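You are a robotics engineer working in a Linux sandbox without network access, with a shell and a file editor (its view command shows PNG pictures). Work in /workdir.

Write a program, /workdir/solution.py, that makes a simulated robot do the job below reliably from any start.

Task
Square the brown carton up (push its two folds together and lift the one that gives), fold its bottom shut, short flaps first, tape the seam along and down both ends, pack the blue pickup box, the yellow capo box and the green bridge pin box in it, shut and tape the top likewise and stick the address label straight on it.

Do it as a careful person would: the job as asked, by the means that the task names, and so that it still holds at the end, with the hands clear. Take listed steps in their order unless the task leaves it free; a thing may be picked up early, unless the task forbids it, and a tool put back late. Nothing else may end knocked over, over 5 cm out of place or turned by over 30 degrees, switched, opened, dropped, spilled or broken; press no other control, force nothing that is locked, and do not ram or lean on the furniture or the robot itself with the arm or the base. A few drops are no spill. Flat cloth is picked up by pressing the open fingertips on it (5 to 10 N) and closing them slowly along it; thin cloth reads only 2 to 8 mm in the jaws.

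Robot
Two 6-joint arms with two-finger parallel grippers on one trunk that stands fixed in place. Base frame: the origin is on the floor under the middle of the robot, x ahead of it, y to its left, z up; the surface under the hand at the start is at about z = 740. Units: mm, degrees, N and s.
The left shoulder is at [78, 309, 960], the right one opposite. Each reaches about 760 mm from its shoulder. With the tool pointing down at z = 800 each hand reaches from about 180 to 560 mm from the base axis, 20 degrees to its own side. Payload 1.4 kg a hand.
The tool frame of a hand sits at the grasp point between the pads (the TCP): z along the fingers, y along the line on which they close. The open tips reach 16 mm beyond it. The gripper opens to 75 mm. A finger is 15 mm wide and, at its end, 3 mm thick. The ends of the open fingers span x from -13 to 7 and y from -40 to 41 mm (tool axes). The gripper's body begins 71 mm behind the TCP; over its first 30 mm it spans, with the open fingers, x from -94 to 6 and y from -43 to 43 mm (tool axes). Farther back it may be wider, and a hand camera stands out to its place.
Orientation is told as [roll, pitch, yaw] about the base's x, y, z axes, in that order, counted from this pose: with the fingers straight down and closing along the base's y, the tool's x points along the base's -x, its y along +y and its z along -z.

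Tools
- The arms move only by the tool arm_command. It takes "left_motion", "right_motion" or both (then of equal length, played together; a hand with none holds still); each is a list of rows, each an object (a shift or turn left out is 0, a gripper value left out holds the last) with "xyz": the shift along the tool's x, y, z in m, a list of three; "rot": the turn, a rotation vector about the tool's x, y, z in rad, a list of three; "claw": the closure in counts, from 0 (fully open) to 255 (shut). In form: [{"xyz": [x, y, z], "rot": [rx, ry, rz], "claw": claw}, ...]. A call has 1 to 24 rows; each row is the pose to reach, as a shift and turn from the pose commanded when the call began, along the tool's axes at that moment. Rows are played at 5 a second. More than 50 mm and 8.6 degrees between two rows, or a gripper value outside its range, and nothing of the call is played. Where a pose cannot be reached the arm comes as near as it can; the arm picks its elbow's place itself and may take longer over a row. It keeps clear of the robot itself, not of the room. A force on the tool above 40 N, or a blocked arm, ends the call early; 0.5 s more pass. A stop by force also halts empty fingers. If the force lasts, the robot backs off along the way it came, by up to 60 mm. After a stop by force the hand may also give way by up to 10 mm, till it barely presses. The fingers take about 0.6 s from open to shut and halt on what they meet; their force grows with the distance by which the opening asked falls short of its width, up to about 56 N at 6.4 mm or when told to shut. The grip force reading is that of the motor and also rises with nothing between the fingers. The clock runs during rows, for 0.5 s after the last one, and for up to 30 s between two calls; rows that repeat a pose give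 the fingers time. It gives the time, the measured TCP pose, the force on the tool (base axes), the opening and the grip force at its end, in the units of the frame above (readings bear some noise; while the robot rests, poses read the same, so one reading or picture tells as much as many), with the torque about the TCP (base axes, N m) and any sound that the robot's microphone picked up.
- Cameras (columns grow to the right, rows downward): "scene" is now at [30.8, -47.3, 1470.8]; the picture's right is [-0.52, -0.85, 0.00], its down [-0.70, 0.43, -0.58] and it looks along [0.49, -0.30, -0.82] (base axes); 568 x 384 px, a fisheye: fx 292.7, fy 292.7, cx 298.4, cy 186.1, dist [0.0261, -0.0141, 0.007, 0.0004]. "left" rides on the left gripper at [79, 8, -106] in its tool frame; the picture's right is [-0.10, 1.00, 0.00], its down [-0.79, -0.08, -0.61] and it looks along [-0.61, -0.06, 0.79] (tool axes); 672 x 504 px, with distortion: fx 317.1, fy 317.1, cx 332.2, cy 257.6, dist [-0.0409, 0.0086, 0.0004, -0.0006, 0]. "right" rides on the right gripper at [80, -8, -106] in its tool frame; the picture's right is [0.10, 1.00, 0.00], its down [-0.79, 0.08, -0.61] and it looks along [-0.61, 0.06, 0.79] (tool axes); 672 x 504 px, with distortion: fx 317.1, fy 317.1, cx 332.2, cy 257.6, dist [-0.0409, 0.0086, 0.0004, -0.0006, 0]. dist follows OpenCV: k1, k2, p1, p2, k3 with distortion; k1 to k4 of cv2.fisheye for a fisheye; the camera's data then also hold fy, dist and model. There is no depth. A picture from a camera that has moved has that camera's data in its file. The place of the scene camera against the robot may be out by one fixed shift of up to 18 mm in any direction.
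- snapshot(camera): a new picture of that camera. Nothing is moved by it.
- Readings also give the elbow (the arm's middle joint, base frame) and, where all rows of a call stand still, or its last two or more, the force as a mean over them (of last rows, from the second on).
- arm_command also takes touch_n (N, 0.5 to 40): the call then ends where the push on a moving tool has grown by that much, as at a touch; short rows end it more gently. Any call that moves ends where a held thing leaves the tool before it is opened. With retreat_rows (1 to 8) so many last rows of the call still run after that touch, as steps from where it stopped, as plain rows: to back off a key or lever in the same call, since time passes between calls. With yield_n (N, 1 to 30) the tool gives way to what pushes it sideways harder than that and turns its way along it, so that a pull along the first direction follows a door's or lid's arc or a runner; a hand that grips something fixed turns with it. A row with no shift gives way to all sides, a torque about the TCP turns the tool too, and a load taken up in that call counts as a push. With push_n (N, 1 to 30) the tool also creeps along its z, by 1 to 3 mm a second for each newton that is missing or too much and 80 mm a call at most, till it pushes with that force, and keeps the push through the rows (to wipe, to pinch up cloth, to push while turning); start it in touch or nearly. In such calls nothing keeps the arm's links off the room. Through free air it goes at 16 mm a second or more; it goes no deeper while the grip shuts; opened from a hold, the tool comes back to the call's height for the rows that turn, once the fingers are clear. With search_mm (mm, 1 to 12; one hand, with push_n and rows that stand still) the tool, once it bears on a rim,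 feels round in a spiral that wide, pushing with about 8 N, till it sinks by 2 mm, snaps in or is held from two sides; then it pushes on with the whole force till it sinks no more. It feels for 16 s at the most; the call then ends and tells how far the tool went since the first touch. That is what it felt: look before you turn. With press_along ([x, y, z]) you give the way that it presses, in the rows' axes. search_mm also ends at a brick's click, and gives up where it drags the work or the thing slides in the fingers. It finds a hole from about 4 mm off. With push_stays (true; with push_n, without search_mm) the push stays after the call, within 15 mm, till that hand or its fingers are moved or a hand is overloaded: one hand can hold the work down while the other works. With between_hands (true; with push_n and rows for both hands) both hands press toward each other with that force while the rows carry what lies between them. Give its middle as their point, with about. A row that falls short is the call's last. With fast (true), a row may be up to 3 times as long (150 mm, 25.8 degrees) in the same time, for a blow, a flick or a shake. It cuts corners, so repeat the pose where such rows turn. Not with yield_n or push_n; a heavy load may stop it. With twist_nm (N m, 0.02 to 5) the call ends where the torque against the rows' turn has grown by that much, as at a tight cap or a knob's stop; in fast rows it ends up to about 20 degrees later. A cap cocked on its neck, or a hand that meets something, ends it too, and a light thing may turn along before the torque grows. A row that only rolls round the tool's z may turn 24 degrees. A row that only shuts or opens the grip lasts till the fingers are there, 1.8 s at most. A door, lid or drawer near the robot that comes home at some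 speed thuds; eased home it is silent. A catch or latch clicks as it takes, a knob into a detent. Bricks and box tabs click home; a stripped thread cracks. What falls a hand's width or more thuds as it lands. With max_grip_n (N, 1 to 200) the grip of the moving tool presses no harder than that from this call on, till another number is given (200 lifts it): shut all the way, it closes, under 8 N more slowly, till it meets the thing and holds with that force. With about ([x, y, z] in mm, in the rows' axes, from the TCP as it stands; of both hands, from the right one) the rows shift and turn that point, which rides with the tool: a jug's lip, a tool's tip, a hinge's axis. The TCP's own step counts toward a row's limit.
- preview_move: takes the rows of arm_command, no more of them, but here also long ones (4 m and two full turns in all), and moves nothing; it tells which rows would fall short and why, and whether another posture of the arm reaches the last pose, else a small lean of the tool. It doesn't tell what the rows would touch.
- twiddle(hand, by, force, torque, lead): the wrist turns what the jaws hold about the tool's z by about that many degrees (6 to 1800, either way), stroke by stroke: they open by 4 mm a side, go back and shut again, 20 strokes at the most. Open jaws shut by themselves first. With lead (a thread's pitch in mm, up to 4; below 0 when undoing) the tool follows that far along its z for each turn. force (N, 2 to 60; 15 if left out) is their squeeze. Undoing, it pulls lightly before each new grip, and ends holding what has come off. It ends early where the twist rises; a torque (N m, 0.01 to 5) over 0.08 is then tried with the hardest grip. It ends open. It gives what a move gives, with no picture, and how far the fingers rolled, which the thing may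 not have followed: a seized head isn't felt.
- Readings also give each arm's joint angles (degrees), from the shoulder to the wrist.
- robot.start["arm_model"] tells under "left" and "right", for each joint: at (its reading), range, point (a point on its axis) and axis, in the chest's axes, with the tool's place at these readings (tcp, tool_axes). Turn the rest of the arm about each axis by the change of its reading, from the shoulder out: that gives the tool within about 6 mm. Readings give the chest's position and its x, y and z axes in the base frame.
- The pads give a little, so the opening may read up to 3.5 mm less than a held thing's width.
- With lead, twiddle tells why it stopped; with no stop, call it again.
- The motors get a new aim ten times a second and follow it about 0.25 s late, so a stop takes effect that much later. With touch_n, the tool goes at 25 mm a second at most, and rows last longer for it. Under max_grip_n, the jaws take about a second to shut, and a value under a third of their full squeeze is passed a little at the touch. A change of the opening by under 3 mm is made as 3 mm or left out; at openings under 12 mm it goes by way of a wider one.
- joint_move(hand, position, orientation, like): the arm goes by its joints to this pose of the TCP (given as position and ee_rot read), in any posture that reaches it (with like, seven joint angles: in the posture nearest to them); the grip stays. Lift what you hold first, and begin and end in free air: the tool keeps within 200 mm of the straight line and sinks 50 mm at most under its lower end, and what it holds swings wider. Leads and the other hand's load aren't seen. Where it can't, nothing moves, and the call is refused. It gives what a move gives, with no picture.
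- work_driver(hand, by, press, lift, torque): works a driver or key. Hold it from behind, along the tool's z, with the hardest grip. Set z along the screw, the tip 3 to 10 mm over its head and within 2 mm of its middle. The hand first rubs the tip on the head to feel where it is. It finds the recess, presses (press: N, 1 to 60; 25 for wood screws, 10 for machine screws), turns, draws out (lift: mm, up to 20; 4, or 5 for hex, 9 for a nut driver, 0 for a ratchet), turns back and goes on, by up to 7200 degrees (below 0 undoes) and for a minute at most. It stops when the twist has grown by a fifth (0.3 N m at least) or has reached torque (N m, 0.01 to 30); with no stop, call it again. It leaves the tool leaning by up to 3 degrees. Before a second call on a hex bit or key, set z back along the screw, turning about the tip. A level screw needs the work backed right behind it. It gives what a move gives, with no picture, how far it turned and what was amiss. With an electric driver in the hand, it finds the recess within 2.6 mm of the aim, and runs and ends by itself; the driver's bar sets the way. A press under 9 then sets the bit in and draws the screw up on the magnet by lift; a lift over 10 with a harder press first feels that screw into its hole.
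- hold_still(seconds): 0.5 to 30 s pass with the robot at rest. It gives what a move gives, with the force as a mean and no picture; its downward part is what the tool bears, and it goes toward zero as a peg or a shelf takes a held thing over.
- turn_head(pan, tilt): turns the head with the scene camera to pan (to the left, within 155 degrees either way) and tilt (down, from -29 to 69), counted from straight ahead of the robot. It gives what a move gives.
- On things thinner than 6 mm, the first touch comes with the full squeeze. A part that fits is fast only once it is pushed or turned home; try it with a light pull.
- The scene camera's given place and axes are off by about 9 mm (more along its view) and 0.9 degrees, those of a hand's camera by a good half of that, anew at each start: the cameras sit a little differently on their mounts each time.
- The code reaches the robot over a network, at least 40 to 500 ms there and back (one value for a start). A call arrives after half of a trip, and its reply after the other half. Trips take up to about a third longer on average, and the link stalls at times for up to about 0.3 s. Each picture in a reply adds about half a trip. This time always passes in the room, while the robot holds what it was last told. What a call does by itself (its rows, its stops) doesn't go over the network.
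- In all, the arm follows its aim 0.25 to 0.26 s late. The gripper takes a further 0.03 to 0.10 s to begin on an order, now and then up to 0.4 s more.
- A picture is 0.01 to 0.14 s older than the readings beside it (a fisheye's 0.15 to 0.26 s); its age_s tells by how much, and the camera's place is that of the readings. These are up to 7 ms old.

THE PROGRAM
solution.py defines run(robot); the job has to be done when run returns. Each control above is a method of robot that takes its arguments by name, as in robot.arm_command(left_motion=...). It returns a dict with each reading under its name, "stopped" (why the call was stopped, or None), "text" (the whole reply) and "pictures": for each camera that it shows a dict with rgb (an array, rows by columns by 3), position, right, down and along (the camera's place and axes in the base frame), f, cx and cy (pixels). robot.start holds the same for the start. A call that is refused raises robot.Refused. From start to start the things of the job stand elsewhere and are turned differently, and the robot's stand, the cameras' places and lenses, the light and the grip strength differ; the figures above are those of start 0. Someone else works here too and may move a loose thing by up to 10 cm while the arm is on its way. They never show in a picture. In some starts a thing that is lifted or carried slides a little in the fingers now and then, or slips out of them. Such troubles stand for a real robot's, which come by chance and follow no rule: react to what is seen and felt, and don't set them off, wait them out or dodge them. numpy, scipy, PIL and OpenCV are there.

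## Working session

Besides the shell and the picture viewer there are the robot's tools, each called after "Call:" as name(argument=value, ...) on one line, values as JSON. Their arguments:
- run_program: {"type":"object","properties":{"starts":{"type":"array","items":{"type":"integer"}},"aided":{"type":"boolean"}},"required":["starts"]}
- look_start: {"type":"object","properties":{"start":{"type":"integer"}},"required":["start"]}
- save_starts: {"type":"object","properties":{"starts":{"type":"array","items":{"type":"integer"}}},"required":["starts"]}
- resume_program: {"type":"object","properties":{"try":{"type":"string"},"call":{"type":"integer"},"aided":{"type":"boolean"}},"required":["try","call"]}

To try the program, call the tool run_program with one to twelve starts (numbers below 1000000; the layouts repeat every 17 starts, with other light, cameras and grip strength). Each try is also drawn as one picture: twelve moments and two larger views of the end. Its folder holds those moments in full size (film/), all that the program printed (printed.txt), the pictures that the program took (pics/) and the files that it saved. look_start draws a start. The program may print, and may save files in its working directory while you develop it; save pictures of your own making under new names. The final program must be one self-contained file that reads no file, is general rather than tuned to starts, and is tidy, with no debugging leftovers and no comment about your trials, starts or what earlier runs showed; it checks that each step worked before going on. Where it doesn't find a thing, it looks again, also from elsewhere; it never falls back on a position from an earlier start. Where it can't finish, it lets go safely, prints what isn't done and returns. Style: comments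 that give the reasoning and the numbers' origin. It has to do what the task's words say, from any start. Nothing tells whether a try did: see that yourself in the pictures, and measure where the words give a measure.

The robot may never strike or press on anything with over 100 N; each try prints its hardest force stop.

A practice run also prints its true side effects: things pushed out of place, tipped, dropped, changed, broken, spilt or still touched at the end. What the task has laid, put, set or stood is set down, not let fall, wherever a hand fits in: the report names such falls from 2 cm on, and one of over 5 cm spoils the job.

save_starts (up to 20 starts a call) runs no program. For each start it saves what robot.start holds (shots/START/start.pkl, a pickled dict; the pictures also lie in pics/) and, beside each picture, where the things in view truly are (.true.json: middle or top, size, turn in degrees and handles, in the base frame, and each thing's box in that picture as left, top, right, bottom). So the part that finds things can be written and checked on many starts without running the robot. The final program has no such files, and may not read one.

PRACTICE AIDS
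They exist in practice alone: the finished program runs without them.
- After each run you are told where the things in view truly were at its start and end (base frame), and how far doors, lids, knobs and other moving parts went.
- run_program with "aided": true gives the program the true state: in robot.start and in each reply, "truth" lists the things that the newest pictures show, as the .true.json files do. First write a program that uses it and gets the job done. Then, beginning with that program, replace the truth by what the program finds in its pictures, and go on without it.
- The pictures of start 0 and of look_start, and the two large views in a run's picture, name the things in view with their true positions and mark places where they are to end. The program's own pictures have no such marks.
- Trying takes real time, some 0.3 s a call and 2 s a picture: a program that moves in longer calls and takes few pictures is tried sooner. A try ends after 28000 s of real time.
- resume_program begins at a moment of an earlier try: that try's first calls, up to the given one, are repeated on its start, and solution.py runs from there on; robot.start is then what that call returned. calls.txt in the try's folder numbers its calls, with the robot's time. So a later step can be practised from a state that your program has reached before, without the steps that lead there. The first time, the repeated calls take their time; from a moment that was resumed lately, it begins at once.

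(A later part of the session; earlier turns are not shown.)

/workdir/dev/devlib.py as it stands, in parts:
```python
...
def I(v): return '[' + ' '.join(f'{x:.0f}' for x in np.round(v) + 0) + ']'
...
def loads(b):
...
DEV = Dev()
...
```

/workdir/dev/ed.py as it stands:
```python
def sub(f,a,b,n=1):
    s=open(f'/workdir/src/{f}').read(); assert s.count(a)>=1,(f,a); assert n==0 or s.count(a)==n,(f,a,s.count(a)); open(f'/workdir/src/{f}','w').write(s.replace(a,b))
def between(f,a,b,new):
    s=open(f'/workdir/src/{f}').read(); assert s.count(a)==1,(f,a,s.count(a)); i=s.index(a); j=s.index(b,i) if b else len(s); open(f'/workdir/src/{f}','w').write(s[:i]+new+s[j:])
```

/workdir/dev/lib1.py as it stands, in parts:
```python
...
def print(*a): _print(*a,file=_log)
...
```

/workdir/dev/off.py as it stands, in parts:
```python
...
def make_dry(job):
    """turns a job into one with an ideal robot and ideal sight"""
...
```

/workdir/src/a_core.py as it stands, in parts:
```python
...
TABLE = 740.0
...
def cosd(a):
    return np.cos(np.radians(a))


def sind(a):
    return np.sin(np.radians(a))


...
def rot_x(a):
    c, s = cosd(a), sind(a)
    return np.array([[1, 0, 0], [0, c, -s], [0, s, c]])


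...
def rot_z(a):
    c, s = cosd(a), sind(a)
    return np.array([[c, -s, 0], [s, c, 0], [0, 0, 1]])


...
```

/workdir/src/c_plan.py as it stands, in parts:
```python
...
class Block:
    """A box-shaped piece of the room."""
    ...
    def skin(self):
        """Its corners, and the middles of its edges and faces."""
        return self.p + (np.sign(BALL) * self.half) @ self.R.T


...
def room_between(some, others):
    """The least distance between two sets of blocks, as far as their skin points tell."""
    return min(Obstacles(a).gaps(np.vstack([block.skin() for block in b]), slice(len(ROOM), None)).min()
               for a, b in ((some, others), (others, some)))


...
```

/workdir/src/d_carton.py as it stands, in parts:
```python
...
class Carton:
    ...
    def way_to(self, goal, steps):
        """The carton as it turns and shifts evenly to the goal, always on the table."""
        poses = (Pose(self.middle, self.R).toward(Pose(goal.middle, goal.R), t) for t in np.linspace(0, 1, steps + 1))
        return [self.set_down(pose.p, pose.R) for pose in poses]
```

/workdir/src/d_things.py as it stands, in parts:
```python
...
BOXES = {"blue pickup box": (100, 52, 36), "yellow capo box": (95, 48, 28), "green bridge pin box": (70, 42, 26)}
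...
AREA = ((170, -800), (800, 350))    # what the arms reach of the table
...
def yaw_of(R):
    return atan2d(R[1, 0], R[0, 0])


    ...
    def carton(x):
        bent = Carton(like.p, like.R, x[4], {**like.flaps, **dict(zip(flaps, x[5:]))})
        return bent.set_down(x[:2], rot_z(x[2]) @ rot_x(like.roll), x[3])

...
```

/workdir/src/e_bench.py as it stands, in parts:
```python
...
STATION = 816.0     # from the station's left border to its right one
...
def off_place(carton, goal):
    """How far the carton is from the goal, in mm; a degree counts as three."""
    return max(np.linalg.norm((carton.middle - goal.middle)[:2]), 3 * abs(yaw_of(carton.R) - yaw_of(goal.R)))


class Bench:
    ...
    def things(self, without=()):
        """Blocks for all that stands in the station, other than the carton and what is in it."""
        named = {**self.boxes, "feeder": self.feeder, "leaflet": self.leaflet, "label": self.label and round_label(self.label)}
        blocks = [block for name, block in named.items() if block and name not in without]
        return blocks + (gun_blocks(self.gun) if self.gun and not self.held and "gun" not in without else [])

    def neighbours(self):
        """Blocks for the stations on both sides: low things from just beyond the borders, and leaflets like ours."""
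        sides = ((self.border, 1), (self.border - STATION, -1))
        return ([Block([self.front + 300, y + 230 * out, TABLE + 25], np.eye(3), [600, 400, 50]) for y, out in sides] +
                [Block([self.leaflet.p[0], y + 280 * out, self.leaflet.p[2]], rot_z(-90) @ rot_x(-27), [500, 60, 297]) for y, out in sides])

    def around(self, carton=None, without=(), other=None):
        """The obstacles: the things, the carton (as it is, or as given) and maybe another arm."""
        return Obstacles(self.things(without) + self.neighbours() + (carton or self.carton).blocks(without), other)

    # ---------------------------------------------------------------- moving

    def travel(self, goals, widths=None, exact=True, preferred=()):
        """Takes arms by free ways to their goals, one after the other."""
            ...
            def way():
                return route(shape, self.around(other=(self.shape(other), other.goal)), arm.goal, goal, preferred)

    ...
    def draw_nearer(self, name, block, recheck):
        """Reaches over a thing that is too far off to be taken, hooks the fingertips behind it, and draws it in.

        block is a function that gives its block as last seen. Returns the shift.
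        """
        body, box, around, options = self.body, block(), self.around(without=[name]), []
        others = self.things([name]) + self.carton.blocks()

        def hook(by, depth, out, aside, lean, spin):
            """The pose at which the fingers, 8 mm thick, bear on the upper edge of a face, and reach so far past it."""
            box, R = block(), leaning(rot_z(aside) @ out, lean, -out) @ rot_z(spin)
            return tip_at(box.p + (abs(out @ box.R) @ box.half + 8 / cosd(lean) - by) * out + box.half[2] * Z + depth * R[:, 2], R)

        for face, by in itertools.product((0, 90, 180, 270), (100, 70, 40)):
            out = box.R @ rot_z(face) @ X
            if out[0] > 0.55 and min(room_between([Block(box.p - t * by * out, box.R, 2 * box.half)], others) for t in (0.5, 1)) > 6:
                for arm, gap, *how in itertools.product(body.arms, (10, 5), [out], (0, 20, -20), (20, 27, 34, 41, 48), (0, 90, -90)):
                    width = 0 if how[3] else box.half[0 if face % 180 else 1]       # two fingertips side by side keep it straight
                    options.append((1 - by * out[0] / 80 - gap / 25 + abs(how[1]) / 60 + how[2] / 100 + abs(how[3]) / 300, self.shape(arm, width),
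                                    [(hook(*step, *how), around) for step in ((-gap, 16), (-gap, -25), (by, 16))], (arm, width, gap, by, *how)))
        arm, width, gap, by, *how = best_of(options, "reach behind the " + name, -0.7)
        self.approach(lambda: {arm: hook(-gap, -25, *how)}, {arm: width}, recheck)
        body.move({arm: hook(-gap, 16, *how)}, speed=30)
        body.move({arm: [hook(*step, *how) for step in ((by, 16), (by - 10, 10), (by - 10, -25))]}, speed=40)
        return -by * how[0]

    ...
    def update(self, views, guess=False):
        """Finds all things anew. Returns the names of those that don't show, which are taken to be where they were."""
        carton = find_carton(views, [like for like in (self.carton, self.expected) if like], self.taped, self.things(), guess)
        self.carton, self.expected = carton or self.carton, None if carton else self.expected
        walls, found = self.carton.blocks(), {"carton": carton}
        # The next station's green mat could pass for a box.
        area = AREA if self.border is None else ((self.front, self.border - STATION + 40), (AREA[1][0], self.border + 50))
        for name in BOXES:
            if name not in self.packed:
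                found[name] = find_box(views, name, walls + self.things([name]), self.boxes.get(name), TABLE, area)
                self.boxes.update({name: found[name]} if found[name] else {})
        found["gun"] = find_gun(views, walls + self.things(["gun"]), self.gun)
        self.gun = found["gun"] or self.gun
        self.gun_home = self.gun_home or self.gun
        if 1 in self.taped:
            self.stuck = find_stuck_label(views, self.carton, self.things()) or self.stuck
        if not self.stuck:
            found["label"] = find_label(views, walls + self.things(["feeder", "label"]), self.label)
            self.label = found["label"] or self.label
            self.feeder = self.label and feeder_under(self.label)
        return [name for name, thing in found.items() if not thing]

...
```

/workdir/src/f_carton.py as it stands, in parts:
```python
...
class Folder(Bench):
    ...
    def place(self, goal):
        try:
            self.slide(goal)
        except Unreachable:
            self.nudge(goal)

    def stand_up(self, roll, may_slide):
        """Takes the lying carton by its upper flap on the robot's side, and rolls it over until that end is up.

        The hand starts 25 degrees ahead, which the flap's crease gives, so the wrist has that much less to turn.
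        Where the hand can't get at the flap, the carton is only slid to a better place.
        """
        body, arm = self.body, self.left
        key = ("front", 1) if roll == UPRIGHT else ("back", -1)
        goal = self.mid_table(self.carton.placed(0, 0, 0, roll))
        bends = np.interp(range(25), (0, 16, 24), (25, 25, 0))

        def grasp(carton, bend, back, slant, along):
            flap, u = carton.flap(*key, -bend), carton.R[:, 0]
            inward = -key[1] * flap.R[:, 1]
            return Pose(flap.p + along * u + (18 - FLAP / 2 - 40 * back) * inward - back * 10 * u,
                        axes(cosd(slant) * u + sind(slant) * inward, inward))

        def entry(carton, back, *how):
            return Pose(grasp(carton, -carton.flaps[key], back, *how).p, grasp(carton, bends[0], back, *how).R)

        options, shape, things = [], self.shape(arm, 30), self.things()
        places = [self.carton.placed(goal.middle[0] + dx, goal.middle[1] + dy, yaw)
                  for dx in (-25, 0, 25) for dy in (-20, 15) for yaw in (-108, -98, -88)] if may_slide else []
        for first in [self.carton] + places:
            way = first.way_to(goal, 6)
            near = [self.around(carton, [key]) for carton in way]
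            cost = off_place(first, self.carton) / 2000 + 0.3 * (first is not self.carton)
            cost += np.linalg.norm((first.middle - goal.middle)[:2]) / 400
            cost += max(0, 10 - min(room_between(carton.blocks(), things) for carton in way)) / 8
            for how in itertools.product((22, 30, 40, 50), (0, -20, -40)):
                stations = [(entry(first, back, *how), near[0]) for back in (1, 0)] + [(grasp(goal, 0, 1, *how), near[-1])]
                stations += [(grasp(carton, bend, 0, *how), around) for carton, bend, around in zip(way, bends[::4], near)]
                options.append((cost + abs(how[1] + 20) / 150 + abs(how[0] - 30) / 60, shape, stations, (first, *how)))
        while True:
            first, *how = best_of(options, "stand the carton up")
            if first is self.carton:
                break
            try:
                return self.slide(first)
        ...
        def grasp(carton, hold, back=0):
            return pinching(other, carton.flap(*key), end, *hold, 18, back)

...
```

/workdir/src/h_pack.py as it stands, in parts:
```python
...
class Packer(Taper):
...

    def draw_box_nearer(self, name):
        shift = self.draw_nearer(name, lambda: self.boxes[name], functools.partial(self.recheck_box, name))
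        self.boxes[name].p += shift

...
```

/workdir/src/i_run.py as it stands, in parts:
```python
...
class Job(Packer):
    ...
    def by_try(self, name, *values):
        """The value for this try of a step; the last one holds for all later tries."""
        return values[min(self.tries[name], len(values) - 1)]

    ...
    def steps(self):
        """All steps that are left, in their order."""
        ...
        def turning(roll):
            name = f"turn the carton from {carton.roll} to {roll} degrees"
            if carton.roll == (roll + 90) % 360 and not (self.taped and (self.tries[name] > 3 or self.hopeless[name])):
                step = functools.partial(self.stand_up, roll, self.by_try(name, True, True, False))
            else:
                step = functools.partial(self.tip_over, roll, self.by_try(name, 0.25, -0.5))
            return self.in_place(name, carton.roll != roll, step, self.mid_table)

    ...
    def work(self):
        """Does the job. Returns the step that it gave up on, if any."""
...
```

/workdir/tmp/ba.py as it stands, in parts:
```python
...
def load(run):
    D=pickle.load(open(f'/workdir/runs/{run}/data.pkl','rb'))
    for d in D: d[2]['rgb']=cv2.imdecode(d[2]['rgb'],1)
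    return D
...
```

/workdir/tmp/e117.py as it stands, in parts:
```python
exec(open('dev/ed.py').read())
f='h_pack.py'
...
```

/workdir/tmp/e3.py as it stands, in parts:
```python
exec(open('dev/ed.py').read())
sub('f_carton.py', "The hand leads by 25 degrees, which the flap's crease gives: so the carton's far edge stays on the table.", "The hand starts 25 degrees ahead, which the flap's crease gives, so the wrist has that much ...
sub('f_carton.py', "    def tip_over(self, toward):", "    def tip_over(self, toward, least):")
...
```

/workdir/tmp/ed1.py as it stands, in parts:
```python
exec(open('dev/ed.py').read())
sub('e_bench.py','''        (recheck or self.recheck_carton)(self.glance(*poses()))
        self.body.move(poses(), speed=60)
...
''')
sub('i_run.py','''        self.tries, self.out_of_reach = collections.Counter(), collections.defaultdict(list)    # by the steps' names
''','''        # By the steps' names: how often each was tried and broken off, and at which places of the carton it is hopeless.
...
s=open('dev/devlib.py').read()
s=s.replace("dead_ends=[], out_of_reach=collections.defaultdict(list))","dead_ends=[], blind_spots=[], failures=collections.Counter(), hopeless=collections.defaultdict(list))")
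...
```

```bash
cd /workdir; sed -n 74,125p runs/117_start120/log.txt | grep -v -E "^(box|gun|label|route)" | cut -c1-200; awk '$1>=100 && $1<=133' runs/117_start120/trace.txt | cut -c1-230; grep -n "^ROOM" -A6 src/c_plan.py; echo; grep -h "not where it was" runs/1*/printed.txt | sort | uniq -c
```

```text
dry gun spot (array([ 0., -0., -0.]), np.float64(0.0)) 0.11
dry spot 0.01 [417 -161 865] y-88 r270 sq90 
== 99 turn the carton from 0 to 270 degrees #1 (213 s)
dry spot 0.01 [417 -161 865] y-88 r270 sq87 
choose stand the carton up 1.0 [22, -20] 
choose slide the carton 0.11 [26, 15, 1, 0] station 8/9 room 27 q[31 65 52 46 69 39] gap -3 to 8 [487 57 810] by [-36 33 -62 0]
choose slide the carton 1.0 [40, 0, 1, 0] 
recheck 0.84 [-2.1  1.5  3.3]
   104 close [349 -303 821] y-95 r0 sq87 BB-7 | err [-1 1 3] [0 0 0] sq1 TRUE BB0
carton 0.87 [ 405.5 -187.4  816.8] 0
   116 watch [406 -187 817] y-99 r0 sq80 BB-6 | err [0 -1 -1] [0 0 0] sq0 TRUE BB0
dry spot 0.01 [417 -236 865] y-88 r90 sq90 
dry spot 0.07 [405 -238 865] y-61 r90 sq90 
dry gun spot (array([-0., -0., -0.]), np.float64(0.0)) 0.07
dry spot 0.01 [417 -161 865] y-88 r270 sq90 
== 116 turn the carton from 0 to 270 degrees #2 (241 s)
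dry spot 0.01 [417 -161 865] y-88 r270 sq80 
choose stand the carton up 1.0 [22, -20] 
choose slide the carton 1.0 [40, 15, 1, 45] 
choose slide the carton 1.0 [50, 0, 1, 0] 
recheck 0.85 [1.7 1.7 3. ]
   121 close [407 -186 820] y-98 r0 sq81  | err [2 1 2] [0 0 1] sq1 
carton 0.92 [ 407.9 -184.5  815.4] 0
   133 watch [408 -184 815] y-91 r0 sq76 RT-3 BB-6 | err [1 0 -1] [0 0 0] sq0 TRUE BB0
dry spot 0.01 [417 -236 865] y-88 r90 sq90 
dry spot 0.07 [405 -238 865] y-61 r90 sq90 
dry gun spot (array([-0.,  0., -0.]), np.float64(0.0)) 0.12
dry spot 0.01 [417 -161 865] y-88 r270 sq90 
== 133 turn the carton from 0 to 270 degrees #3 (264 s)
dry spot 0.01 [417 -161 865] y-88 r270 sq76 
choose stand the carton up -1.89 [22, -40] station 0/10 room 18 q[69 32 137 -70 87 -69] gap -4 to 1 [20 0 790] by [-80 -48 -62 0] deck -3
133 TROUBLE no way to stand the carton up
100 l tip [395 -173 776] err [2 -2 2] 1d want [0 0 0] F [0 0 0] read [-2 2 0] w0 lag5 |
101 r tip [307 -430 774] err [3 -1 0] 1d want [0 0 0] F [0 -1 1] read [-1 1 1] w0 lag4 |
105 l tip [393 -172 779] err [-2 3 -9] 1d want [0 0 0] F [0 0 1] read [3 -2 0] w0 lag12 | r tip [305 -429 777] err [1 2 -4] 0d want [0 0 0] F [0 -2 2] read [1 -1 -1] w0 lag6 |
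106 l tip [393 -172 779] err [-2 3 -9] 1d want [0 0 0] F [0 0 1] read [1 -1 0] w0 lag13 | r tip [305 -429 777] err [1 1 -2] 0d want [0 0 0] F [0 -1 2] read [1 0 -1] w0 lag5 |
107 l tip [393 -172 779] err [1 -1 2] 0d want [0 0 0] F [0 0 0] read [2 -1 -1] w0 lag10 | r tip [305 -429 777] err [0 0 1] 0d want [0 0 0] F [0 0 0] read [-1 0 -1] w0 lag7 |
108 l tip [393 -172 779] err [0 -1 0] 0d want [0 0 0] F [0 0 0] read [1 0 0] w0 lag4 |
109 l tip [391 -192 776] err [4 2 10] 1d want [0 0 0] F [0 -2 -2] read [-3 4 0] w0 lag8 | r tip [307 -409 775] err [-2 -3 0] 0d want [0 0 0] F [0 1 -1] read [0 -3 -1] w0 lag6 |
110 l tip [465 -72 776] err [-5 1 4] 1d want [0 -1 0] F [0 -2 -1] read [0 0 0] w0 lag10 | r tip [370 -284 775] err [-9 -3 -2] 2d want [0 1 0] F [2 3 0] read [0 -1 -1] w0 lag15 |
111 l tip [467 -52 776] err [-1 0 2] 0d want [0 0 0] F [0 0 0] read [1 -1 0] w0 lag10 | r tip [367 -304 775] err [0 -4 0] 1d want [0 0 0] F [0 1 0] read [-2 0 0] w0 lag1 |
112 l tip [292 116 1073] err [-1 -1 0] 0d want [0 0 0] F [0 2 2] read [0 0 0] w0 lag4 |
113 r tip [294 -353 1037] err [-1 0 2] 0d want [0 0 0] F [1 0 -1] read [2 1 1] w0 lag4 |
117 l tip [396 -45 778] err [0 0 2] 0d want [0 0 0] F [0 0 0] read [-1 0 0] w0 lag5 |
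118 r tip [418 -314 771] err [4 -2 1] 1d want [0 0 0] F [0 0 0] read [0 0 0] w0 lag4 |
122 l tip [396 -44 781] err [1 1 -2] 0d want [0 0 0] F [0 0 0] read [1 0 -1] w0 lag5 | r tip [421 -313 774] err [1 -1 1] 0d want [0 0 0] F [0 0 0] read [-1 -1 0] w0 lag3 |
123 l tip [396 -44 781] err [0 1 -2] 0d want [0 0 0] F [0 0 0] read [1 -1 0] w0 lag4 | r tip [421 -313 774] err [1 -1 1] 0d want [0 0 0] F [0 0 0] read [-1 0 1] w0 lag3 |
124 l tip [396 -44 781] err [-2 1 -3] 0d want [0 0 0] F [0 0 0] read [1 -1 -1] w0 lag8 | r tip [421 -313 774] err [0 0 0] 0d want [0 0 0] F [0 0 0] read [1 0 0] w0 lag4 |
125 l tip [396 -44 781] err [0 0 1] 0d want [0 0 0] F [0 0 0] read [-1 0 0] w0 lag12 |
126 l tip [393 -63 775] err [3 2 3] 0d want [0 0 0] F [0 -1 -1] read [-1 3 1] w0 lag6 | r tip [424 -293 775] err [-2 -2 -4] 0d want [0 0 0] F [0 1 0] read [2 -3 -2] w0 lag8 |
127 l tip [402 -59 775] err [0 -2 4] 0d want [0 -1 0] F [0 -1 0] read [0 2 2] w0 lag5 | r tip [434 -288 775] err [3 -1 -1] 1d want [0 1 0] F [0 2 1] read [-2 -1 0] w0 lag10 |
128 l tip [405 -39 779] err [-1 1 0] 0d want [0 0 0] F [0 0 0] read [1 -2 0] w0 lag6 | r tip [431 -308 772] err [0 1 1] 0d want [0 0 0] F [0 0 0] read [-2 1 1] w0 lag5 |
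129 l tip [292 116 1073] err [0 -2 3] 0d want [0 0 0] F [0 3 2] read [0 1 0] w0 lag5 |
130 r tip [294 -353 1037] err [0 0 2] 0d want [0 0 0] F [2 0 -2] read [1 1 0] w0 lag5 |
19:ROOM = [Block([600, 0, TABLE - 200], np.eye(3), [2000, 3000, 400]),     # the table's plane
20-        Block([20, 0, 790], np.eye(3), [254, 760, 204]),                # the deck that bears the arms
21-        Block([0, 0, 1000], np.eye(3), [90, 150, 1000])]                # the head's mast
22-DECK = ROOM[1]
23-LENS = 20       # the radius of a hand's camera
24-
25-

     13 the blue pickup box is not where it was; letting go and looking again
      1 the green bridge pin box is not where it was; letting go and looking again
      2 the yellow capo box is not where it was; letting go and looking again
```

```bash
cd /workdir; cat > tmp/e118.py <<'EOF'
exec(open('dev/ed.py').read())
f='e_bench.py'
between(f,'    def neighbours(self):','    def around(self','''    def neighbours(self):
        """Blocks for the stations on both sides: low things from just beyond the borders, and leaflets like ours.

        Where a box of ours has got beyond a border, there is room for the fingers beside it.
        """
        blocks = []
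        for y, out in ((self.border, 1), (self.border - STATION, -1)):
            free = max([30] + [(out * (box.skin()[:, 1] - y)).max() + 30 for box in self.boxes.values()])
            blocks += [Block([self.front + 300, y + (200 + free) * out, TABLE + 25], np.eye(3), [600, 400, 50]),
                       Block([self.leaflet.p[0], y + 280 * out, self.leaflet.p[2]], rot_z(-90) @ rot_x(-27), [500, 60, 297])]
        return blocks

''')
sub(f,'''            if out[0] > 0.55 and min(room_between([Block(box.p - t * by * out, box.R, 2 * box.half)], others) for t in (0.5, 1)) > 6:
''','''            way = [Block(box.p - t * by * out, box.R, 2 * box.half) for t in (0.5, 1)]
            if out[0] > 0.55 and way[-1].p[0] > max(self.front + 60, 330) and room_between(way, others) > 6:
''')
sub(f,'(AREA[1][0], self.border + 50))','(AREA[1][0], self.border + 100))')
f='f_carton.py'
sub(f,'def stand_up(self, roll, may_slide):','def stand_up(self, roll, reluctance):')
sub(f,'''        Where the hand can't get at the flap, the carton is only slid to a better place.
''','''        Where another place is better for that by more than the reluctance, the carton is only slid there.
        As a slide ends up to 12 mm short, the hand is to have that much more room behind it.
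''')
sub(f,'''for dx in (-25, 0, 25) for dy in (-20, 15) for yaw in (-108, -98, -88)] if may_slide else []''','''for dx in (-25, 0, 20, 40) for dy in (-20, 15) for yaw in (-108, -98, -88)]''')
sub(f,'''            way = first.way_to(goal, 6)
            near = [self.around(carton, [key]) for carton in way]
            cost = off_place(first, self.carton) / 2000 + 0.3 * (first is not self.carton)
''','''            way, slid = first.way_to(goal, 6), first is not self.carton
            near = [self.around(carton, [key]) for carton in way]
            cost = off_place(first, self.carton) / 2000 + reluctance * slid
''')
sub(f,'''for back in (1, 0)] + [(grasp(goal, 0, 1, *how), near[-1])]''','''for back in (1 + 0.3 * slid, 0)] + [(grasp(goal, 0, 1, *how), near[-1])]''')
sub('i_run.py','self.by_try(name, True, True, False)','self.by_try(name, 0.3, 0.6, 0.9)')
EOF
python3 tmp/e118.py; grep -n "neighbours\|draw_nearer" src/*.py
cat > tmp/mcbox.py <<'EOF'
# Monte Carlo of moved boxes (dry): mcbox.py seed n run...
from off import *
import io,contextlib
rng=np.random.default_rng(int(sys.argv[1])); N=int(sys.argv[2]); DEV.f=open('/dev/null','w')
for run in sys.argv[3:]:
    states=pickle.load(open(f'/workdir/runs/{run}/states.pkl','rb'))
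    for k in range(N):
        name=list(BOXES)[(0,0,1,2)[k%4]]
        calls=[c for c,(s,_) in sorted(states.items()) if s=='pack the '+name]
        if not calls: continue
        job=make_dry(loads(states[calls[0]][1])['job']); box=job.boxes.get(name)
        if not box: continue
        for _ in range(200):
            a=rng.uniform(0,360); d=rng.uniform(60,100)*np.array([cosd(a),sind(a),0]); new=Block(box.p+d,rot_z(rng.uniform(-10,10))@box.R,2*box.half); s=new.skin()
            if s[:,0].min()>job.front-5 and s[:,1].max()<job.border+70 and room_between([new],job.things([name])+job.carton.blocks())>8: break
        job.boxes[name]=new; steps=[]; t0=time.time(); p0=new.p.copy(); notes=[]
        def step(j,s):
            if name in j.packed: raise SystemExit
            steps.append(s.split()[0])
        DEV.step=step; DEV.note=lambda *a: notes.append(a) if a[0] in('grasps','choose') or 'TROUBLE' in a else None
        try:
            with contextlib.redirect_stdout(io.StringIO()): r=job.work()
        except SystemExit: r='ok'
        g=[n[1][0] for n in notes if n[0]=='grasps' and n[1]]; tr=[str(n[2]) for n in notes if 'TROUBLE' in n]
        print(run[4:],name[0],I(p0),round(yaw_of(new.R)),'front',job.front,'border',job.border,r,len(steps),'hook'*sum(n[0]=='choose' and 'behind' in n[1] and n[2]!='NONE' for n in notes),[(float(x[0]),x[1][0],x[2]) for x in g[:2]],tr[:1],round(time.time()-t0),flush=True)
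EOF
ls -d runs/10[5-7]_* runs/112_* runs/117_* | sed 's/runs\///' | awk -F start '{print $2%17, $0}' | sort -n | awk '{a[$1]=$2} END{for(k in a) print k,a[k]}' | sort -n | paste -s
```

```text
src/e_bench.py:78:    def neighbours(self):
src/e_bench.py:92:        return Obstacles(self.things(without) + self.neighbours() + (carton or self.carton).blocks(without), other)
src/e_bench.py:152:    def draw_nearer(self, name, block, recheck):
src/g_tape.py:104:                    max(0, 10 - room_between(gun_blocks(gun), self.neighbours())) / 8 +
src/g_tape.py:125:            around = Obstacles(things + self.neighbours()[2:] + gun_blocks(gun)[1:])
src/g_tape.py:149:            shift = self.draw_nearer("gun", self.gun_roll, self.recheck_gun)
src/h_pack.py:83:        shift = self.draw_nearer(name, lambda: self.boxes[name], functools.partial(self.recheck_box, name))
0 112_start85	1 117_start120	2 106_start53	3 105_start54	4 117_start123	5 105_start56	6 117_start125	7 117_start126	8 106_start59	9 106_start77	10 117_start129	11 117_start113	12 107_start63	13 107_start81	14 112_start82	15 117_start117	16 117_start118
```

```bash
cd /workdir; cat > tmp/e119.py <<'EOF'
exec(open('dev/ed.py').read())
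f='e_bench.py'
between(f,'''        blocks = []
        for y, out in ((self.border, 1)''','    def around(self','''        def free(y, out):
            return 30 + max([0, *((out * (box.skin()[:, 1] - y)).max() for box in self.boxes.values())])

        sides = ((self.border, 1), (self.border - STATION, -1))
        return ([Block([self.front + 300, y + (200 + free(y, out)) * out, TABLE + 25], np.eye(3), [600, 400, 50]) for y, out in sides] +
                [Block([self.leaflet.p[0], y + 280 * out, self.leaflet.p[2]], rot_z(-90) @ rot_x(-27), [500, 60, 297]) for y, out in sides])

''')
EOF
python3 tmp/e119.py; export OMP_NUM_THREADS=1 OPENBLAS_NUM_THREADS=1; ls runs | grep -E "^(10[4-7]|112)_" | awk -F start '$2%17==1 || $2%17==6'
(timeout 560 dev/py tmp/mcbox.py 1 6 112_start85 107_start69 106_start53 105_start54 117_start123 105_start56 117_start125 117_start126 > tmp/mc0.txt 2>&1 & timeout 560 dev/py tmp/mcbox.py 2 6 106_start59 106_start77 117_start129 117_start113 107_start63 107_start81 112_start82 117_start117 117_start118 > tmp/mc1.txt 2>&1; wait); cat tmp/mc0.txt tmp/mc1.txt | wc -l; cat tmp/mc0.txt tmp/mc1.txt | grep -v -E " ok [12] " | cut -c1-220
```

```text
104_start35
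105_start57
106_start52
107_start69
31
Traceback (most recent call last):
  File "/workdir/tmp/mcbox.py", line 22, in <module>
    with contextlib.redirect_stdout(io.StringIO()): r=job.work()
                                                      ~~~~~~~~^^
  File "<string>", line 3030, in work
  File "<string>", line 2964, in <lambda>
  File "<string>", line 2757, in pack
  File "<string>", line 2683, in relay
  File "/workdir/tmp/mcbox.py", line 20, in <lambda>
    DEV.step=step; DEV.note=lambda *a: notes.append(a) if a[0] in('grasps','choose') or 'TROUBLE' in a else None
                                                                                        ^^^^^^^^^^^^^^
ValueError: The truth value of an array with more than one element is ambiguous. Use a.any() or a.all()
Traceback (most recent call last):
  File "/workdir/tmp/mcbox.py", line 22, in <module>
    with contextlib.redirect_stdout(io.StringIO()): r=job.work()
                                                      ~~~~~~~~^^
  File "<string>", line 3030, in work
  File "<string>", line 2964, in <lambda>
  File "<string>", line 2759, in pack
  File "<string>", line 2622, in pick
  File "/workdir/dev/off.py", line 50, in approach
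    def approach(poses,widths,recheck=None): job.travel(poses(),widths,exact=False)
                                             ~~~~~~~~~~^^^^^^^^^^^^^^^^^^^^^^^^^^^^
  File "<string>", line 1524, in travel
  File "<string>", line 1528, in travel
  File "<string>", line 1520, in way
  File "<string>", line 841, in route
  File "/workdir/tmp/mcbox.py", line 20, in <lambda>
    DEV.step=step; DEV.note=lambda *a: notes.append(a) if a[0] in('grasps','choose') or 'TROUBLE' in a else None
                                                                                        ^^^^^^^^^^^^^^
ValueError: The truth value of an array with more than one element is ambiguous. Use a.any() or a.all()
```

```bash
cd /workdir; sed -i "s/ or 'TROUBLE' in a else None/ or 'TROUBLE' in map(str,a[:2]) else None/; s/if 'TROUBLE' in n\]/if str(n[1])=='TROUBLE']/" tmp/mcbox.py; export OMP_NUM_THREADS=1 OPENBLAS_NUM_THREADS=1
(timeout 560 dev/py tmp/mcbox.py 1 6 112_start85 107_start69 106_start53 105_start54 117_start123 105_start56 105_start57 117_start126 > tmp/mc0.txt 2>&1 & timeout 560 dev/py tmp/mcbox.py 2 6 106_start59 106_start77 117_start129 117_start113 107_start63 107_start81 112_start82 117_start117 117_start118 > tmp/mc1.txt 2>&1; wait); cat tmp/mc0.txt tmp/mc1.txt | wc -l; cat tmp/mc0.txt tmp/mc1.txt | grep -v -E " ok [12] " | cut -c1-220
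```

```text
102
start69 b [205 -41 759] 84 front 138.0 border 160.0 ok 3  [(2.51, 'l', (-50, -16, 180)), (0.1, 'l', (-10, 0, 180))] [] 4
start69 b [199 -12 759] 86 front 138.0 border 160.0 pack the blue pickup box 14  [] ['no way to move the blue pickup box'] 17
start56 g [578 279 751] 113 front 188.0 border 250.0 pack the green bridge pin box 14 hookhookhookhookhookhookhook [] ['no way to move the green bridge pin box'] 16
start59 g [181 -12 755] 88 front 128.0 border 110.0 pack the green bridge pin box 14  [] ['no way to move the green bridge pin box'] 17
start77 b [186 -71 758] 129 front 133.0 border 155.0 pack the blue pickup box 14  [] ['no way to move the blue pickup box'] 17
start77 b [216 -86 758] 131 front 133.0 border 155.0 ok 4  [(1.28, 'r', (0, -16, 166))] ['no way to move the blue pickup box'] 5
start117 b [342 166 759] -2 front 283.0 border 155.0 ok 7  [] ['no way to pack the blue pickup box'] 4
start118 b [184 251 759] 96 front 278.0 border 260.0 pack the blue pickup box 14  [] ['no way to move the blue pickup box'] 13
```

```bash
cd /workdir; cat > tmp/e120.py <<'EOF'
exec(open('dev/ed.py').read())
f='e_bench.py'
sub(f,'''"""Reaches over a thing that is too far off to be taken, hooks the fingertips behind it, and draws it in.
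''','''"""Reaches over a thing that is too far off, or too near the trunk, to be taken; hooks the fingertips behind it, and draws it in.
''')
sub(f,'''        others = self.things([name]) + self.carton.blocks()

        def hook(''','''        others, wanted = self.things([name]) + self.carton.blocks(), max(self.front + 60, 330)
        sense = np.sign(box.p[0] - wanted)

        def hook(''')
sub(f,'''            if out[0] > 0.55 and way[-1].p[0] > max(self.front + 60, 330) and room_between(way, others) > 6:''','''            if sense * out[0] > 0.55 and sense * (way[-1].p[0] - wanted) > 0 and room_between(way, others) > 6:''')
sub(f,'options.append((1 - by * out[0] / 80 - gap','options.append((1 - by * abs(out[0]) / 80 - gap')
for f in ('e_bench.py','g_tape.py','h_pack.py'): sub(f,'draw_nearer','draw_in',0)
sub('h_pack.py','draw_box_nearer','draw_box_in',0)
EOF
python3 tmp/e120.py; sed -n 86,175p src/g_tape.py
sed -e 's/for _ in range(200):/for _ in range(300):/; s/a=rng.uniform(0,360)/a=rng.uniform(120,240)/' tmp/mcbox.py > tmp/mcbox2.py; export OMP_NUM_THREADS=1 OPENBLAS_NUM_THREADS=1
(timeout 560 dev/py tmp/mcbox2.py 3 12 107_start69 106_start53 > tmp/mc0.txt 2>&1 & timeout 560 dev/py tmp/mcbox2.py 4 12 106_start59 106_start77  > tmp/mc1.txt 2>&1; wait); cat tmp/mc0.txt tmp/mc1.txt | wc -l; cat tmp/mc0.txt tmp/mc1.txt | grep -v -E " ok [12] " | cut -c1-220
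```

```text
        return Block(middle, axes(Z, middle - self.right.base), [2 * ROLL_RADIUS, 2 * ROLL_RADIUS, 48])

    def gun_spot(self):
        """A place for the gun that is out of the carton's way, and at which the wrist can turn round to take it."""
        upright = self.carton.folded(90).placed(0, 0, 0, UPRIGHT)
        cartons = [self.carton, self.spot_for_long_flaps(upright, ["gun"]), self.spot_for_tape(upright, ["gun"])]
        near, spots = self.things(["gun"]) + [carton.wall(side) for carton in cartons for side in carton.SIDES], []
        if self.carton.square < 20:     # the right hand needs room to lean beside the flat carton's fold
            near.append(Block(self.carton.at(LONG / 2 + WIDE + 12), self.carton.R, [24, TALL, 60]))
        for start, dx, dy in itertools.product({self.gun, self.gun_home}, range(-180, 91, 30), range(-150, 61, 30)):
            turned = (shifted_gun(start, np.array([dx, dy, 0]), degrees) for degrees in range(0, 100, 3))
            # The soft arm drags the gun up to a centimetre short of its goal.
            spots += itertools.islice((gun for gun in turned if (self.gun_room(gun) > 3 if gun_apart(gun, self.gun) < 1 else
                                                                 self.gun_room(gun, 12) > 8)), 1)

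        def cost(gun):
            far = gun_apart(self.gun, gun)
            return (far / 300 + 0.3 * (far > 1) + max(0, 50 - room_between(gun_blocks(gun), near)) / 30 +
                    max(0, 10 - room_between(gun_blocks(gun), self.neighbours())) / 8 +
                    max(0, self.front + 75 - (gun.p + gun.R @ GUN_MIDDLE)[0]) / 10)
        if not spots:
            raise Unreachable("no way to take the gun")
        DEV.note('dry', 'gun spot', gun_offset(self.gun, min(spots, key=cost)), round(min(map(cost, spots)), 2))  #dev
        return min(spots, key=cost)

    def shift_gun(self, goal):
        """Moves the gun by its handle, as far toward the goal as the arm can follow. It is dragged where the way is free."""
        body, arm = self.body, self.right
        shape, things = self.shape(arm, 50), self.things(["gun"]) + self.carton.blocks()

        def way(end):
            shift, degrees = gun_offset(self.gun, end)
            return [shifted_gun(self.gun, t * shift, t * degrees) for t in np.linspace(0, 1, 7)]

        def grasp(gun, up, along, flip, pitch, roll):
            R = gun.R @ rot_z(flip) @ rpy(roll, pitch, 0)
            return Pose(gun.p + gun.R @ [along, *HANDLE[1:]] + up * unit(Z - R[:, 2]), R)

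        def stations(gun):
            around = Obstacles(things + self.neighbours()[2:] + gun_blocks(gun)[1:])
            return lambda how: [(grasp(gun, up, *how), around) for up in (0, 60)]

        grasps, here, options = [], stations(self.gun), []
        for how in itertools.product((-185, -205, -230, -260), (0, 180), range(-60, 61, 12), (0, 12, -12, 24, -24, 36, -36)):
            found = ease(shape, here(how), -0.5)
            if found > -0.5:
                astray = max(0, self.border - STATION - grasp(self.gun, 0, *how).p[1])      # among the neighbour's things
                grasps.append((max(0, 0.5 - found) + (-185 - how[0]) / 250 + abs(how[2]) / 200 + abs(how[3]) / 20 + astray / 40 +
                               0.4 * (self.failed_grasps.count(how[:2]) + self.failed_grasps.count(how[1:3])), how))
        shift, degrees = gun_offset(self.gun, goal)
        for shifted, turned in itertools.product((1, 0.75, 0.5, 0.25), (1, 0.7, 0.35, 0)):
            end = shifted_gun(self.gun, shifted * shift, turned * degrees)
            rooms, there = [room_between(gun_blocks(gun), things) for gun in way(end)], stations(end)
            blocked = min(rooms) < min(rooms[0] - 3, 0)
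            for cost, how in sorted(grasps)[:40] if rooms[-1] > min(rooms[0] - 3, 0) else ():
                carried = (blocked or propped(self.gun)) and how[0] == -185 and abs(how[3]) < 20      # held near its middle, it can be
                if carried or not blocked:
                    cost += gun_apart(end, goal) / 60 + blocked + 2 * (propped(self.gun) and not carried)
                    drag = [(grasp(gun, 0, *how), there(how)[0][1]) for gun in ([] if carried else way(end)[1:-1])]
                    options.append((cost, shape, there((*how[:3], 0) if carried else how) + drag, (end, carried, *how)))
        try:
            end, carried, *how = best_of(options, "move the gun")
        except Unreachable:
            shift = self.draw_in("gun", self.gun_roll, self.recheck_gun)
            self.gun = shifted_gun(self.gun, shift, 0)
            return
        self.failed_grasps += [tuple(how[:2]), tuple(how[1:3])]     # until it has come off
        self.approach(lambda: {arm: grasp(self.gun, 60, *how)}, {arm: 50}, self.recheck_gun)
        take = grasp(self.gun, 0, *how)
        body.move({arm: take}, speed=50)
        self.seize(arm, "gun", 16, 38 if how[3] else 27, max_grip_n=14 if how[3] and not carried else 200)      # rolled jaws tip it up
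        if carried:
            square = grasp(self.gun, 0, *how[:3], 0)
            self.hold_gun(Pose((self.gun.p - square.p) @ square.R, square.R.T @ self.gun.R))
            body.move({arm: [take, take.shifted(70 * Z)]}, speed=60)
            self.gun = end
            self.put_gun_down()
        else:
            body.move({arm: [grasp(gun, 0, *how).pushing(2 * Z) for gun in way(end)[1:]] + [grasp(end, 0, *how)]}, speed=50, spin=20)
            body.grip({arm: 50}, max_grip_n=200)
            body.move({arm: grasp(end, 60, *how)}, speed=80)
            self.gun = end
        self.failed_grasps = []

    def hold_gun(self, held):
        self.held, arm = held, self.right
        arm.load, arm.weight, arm.weight_at = gun_balls(held), GUN_WEIGHT, held.p + held.R @ GUN_MIDDLE

    def recheck_hold(self, strict=True):
        """Follows the gun as it slides in the jaws. Beyond 3 cm its roll leaves the picture, and it has to be taken anew."""
48
start69 b [178 104 759] 94 front 138.0 border 160.0 pack the blue pickup box 14 hookhookhookhookhookhookhook [] ['no way to move the blue pickup box'] 21
start69 b [171 106 759] 88 front 138.0 border 160.0 pack the blue pickup box 14 hookhookhookhookhookhookhook [] ['no way to move the blue pickup box'] 21
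start69 b [183 -9 759] 84 front 138.0 border 160.0 pack the blue pickup box 14 hookhookhookhookhookhookhook [] ['no way to move the blue pickup box'] 19
start69 b [166 -10 759] 88 front 138.0 border 160.0 pack the blue pickup box 14 hookhookhookhookhookhookhook [] ['no way to move the blue pickup box'] 19
start69 b [181 -3 759] 91 front 138.0 border 160.0 pack the blue pickup box 14 hookhookhookhookhookhookhook [] ['no way to move the blue pickup box'] 18
start69 b [166 0 759] 88 front 138.0 border 160.0 pack the blue pickup box 14 hookhookhookhookhookhookhook [] ['no way to move the blue pickup box'] 18
start59 g [165 -21 755] 98 front 128.0 border 110.0 pack the green bridge pin box 14 hookhookhookhookhookhookhook [] ['no way to move the green bridge pin box'] 21
start59 g [174 -52 755] 98 front 128.0 border 110.0 pack the green bridge pin box 14 hookhookhookhookhookhookhook [] ['no way to move the green bridge pin box'] 19
start77 b [177 -63 758] 135 front 133.0 border 155.0 pack the blue pickup box 14 hookhookhookhookhookhookhook [] ['no way to move the blue pickup box'] 21
start77 b [152 -56 758] 137 front 133.0 border 155.0 pack the blue pickup box 14 hookhookhookhookhookhookhook [] ['no way to move the blue pickup box'] 22
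start77 b [140 40 758] 134 front 133.0 border 155.0 pack the blue pickup box 14 hookhookhookhookhookhookhook [] ['no way to move the blue pickup box'] 22
start77 b [127 -48 758] 131 front 133.0 border 155.0 pack the blue pickup box 14 hookhookhookhookhookhookhook [] ['no way to move the blue pickup box'] 23
start77 b [114 -4 758] 129 front 133.0 border 155.0 pack the blue pickup box 14 hookhookhookhookhookhookhook [] ['no way to move the blue pickup box'] 23
start77 b [120 32 758] 141 front 133.0 border 155.0 pack the blue pickup box 14 hookhookhookhookhookhookhook [] ['no way to move the blue pickup box'] 22
```

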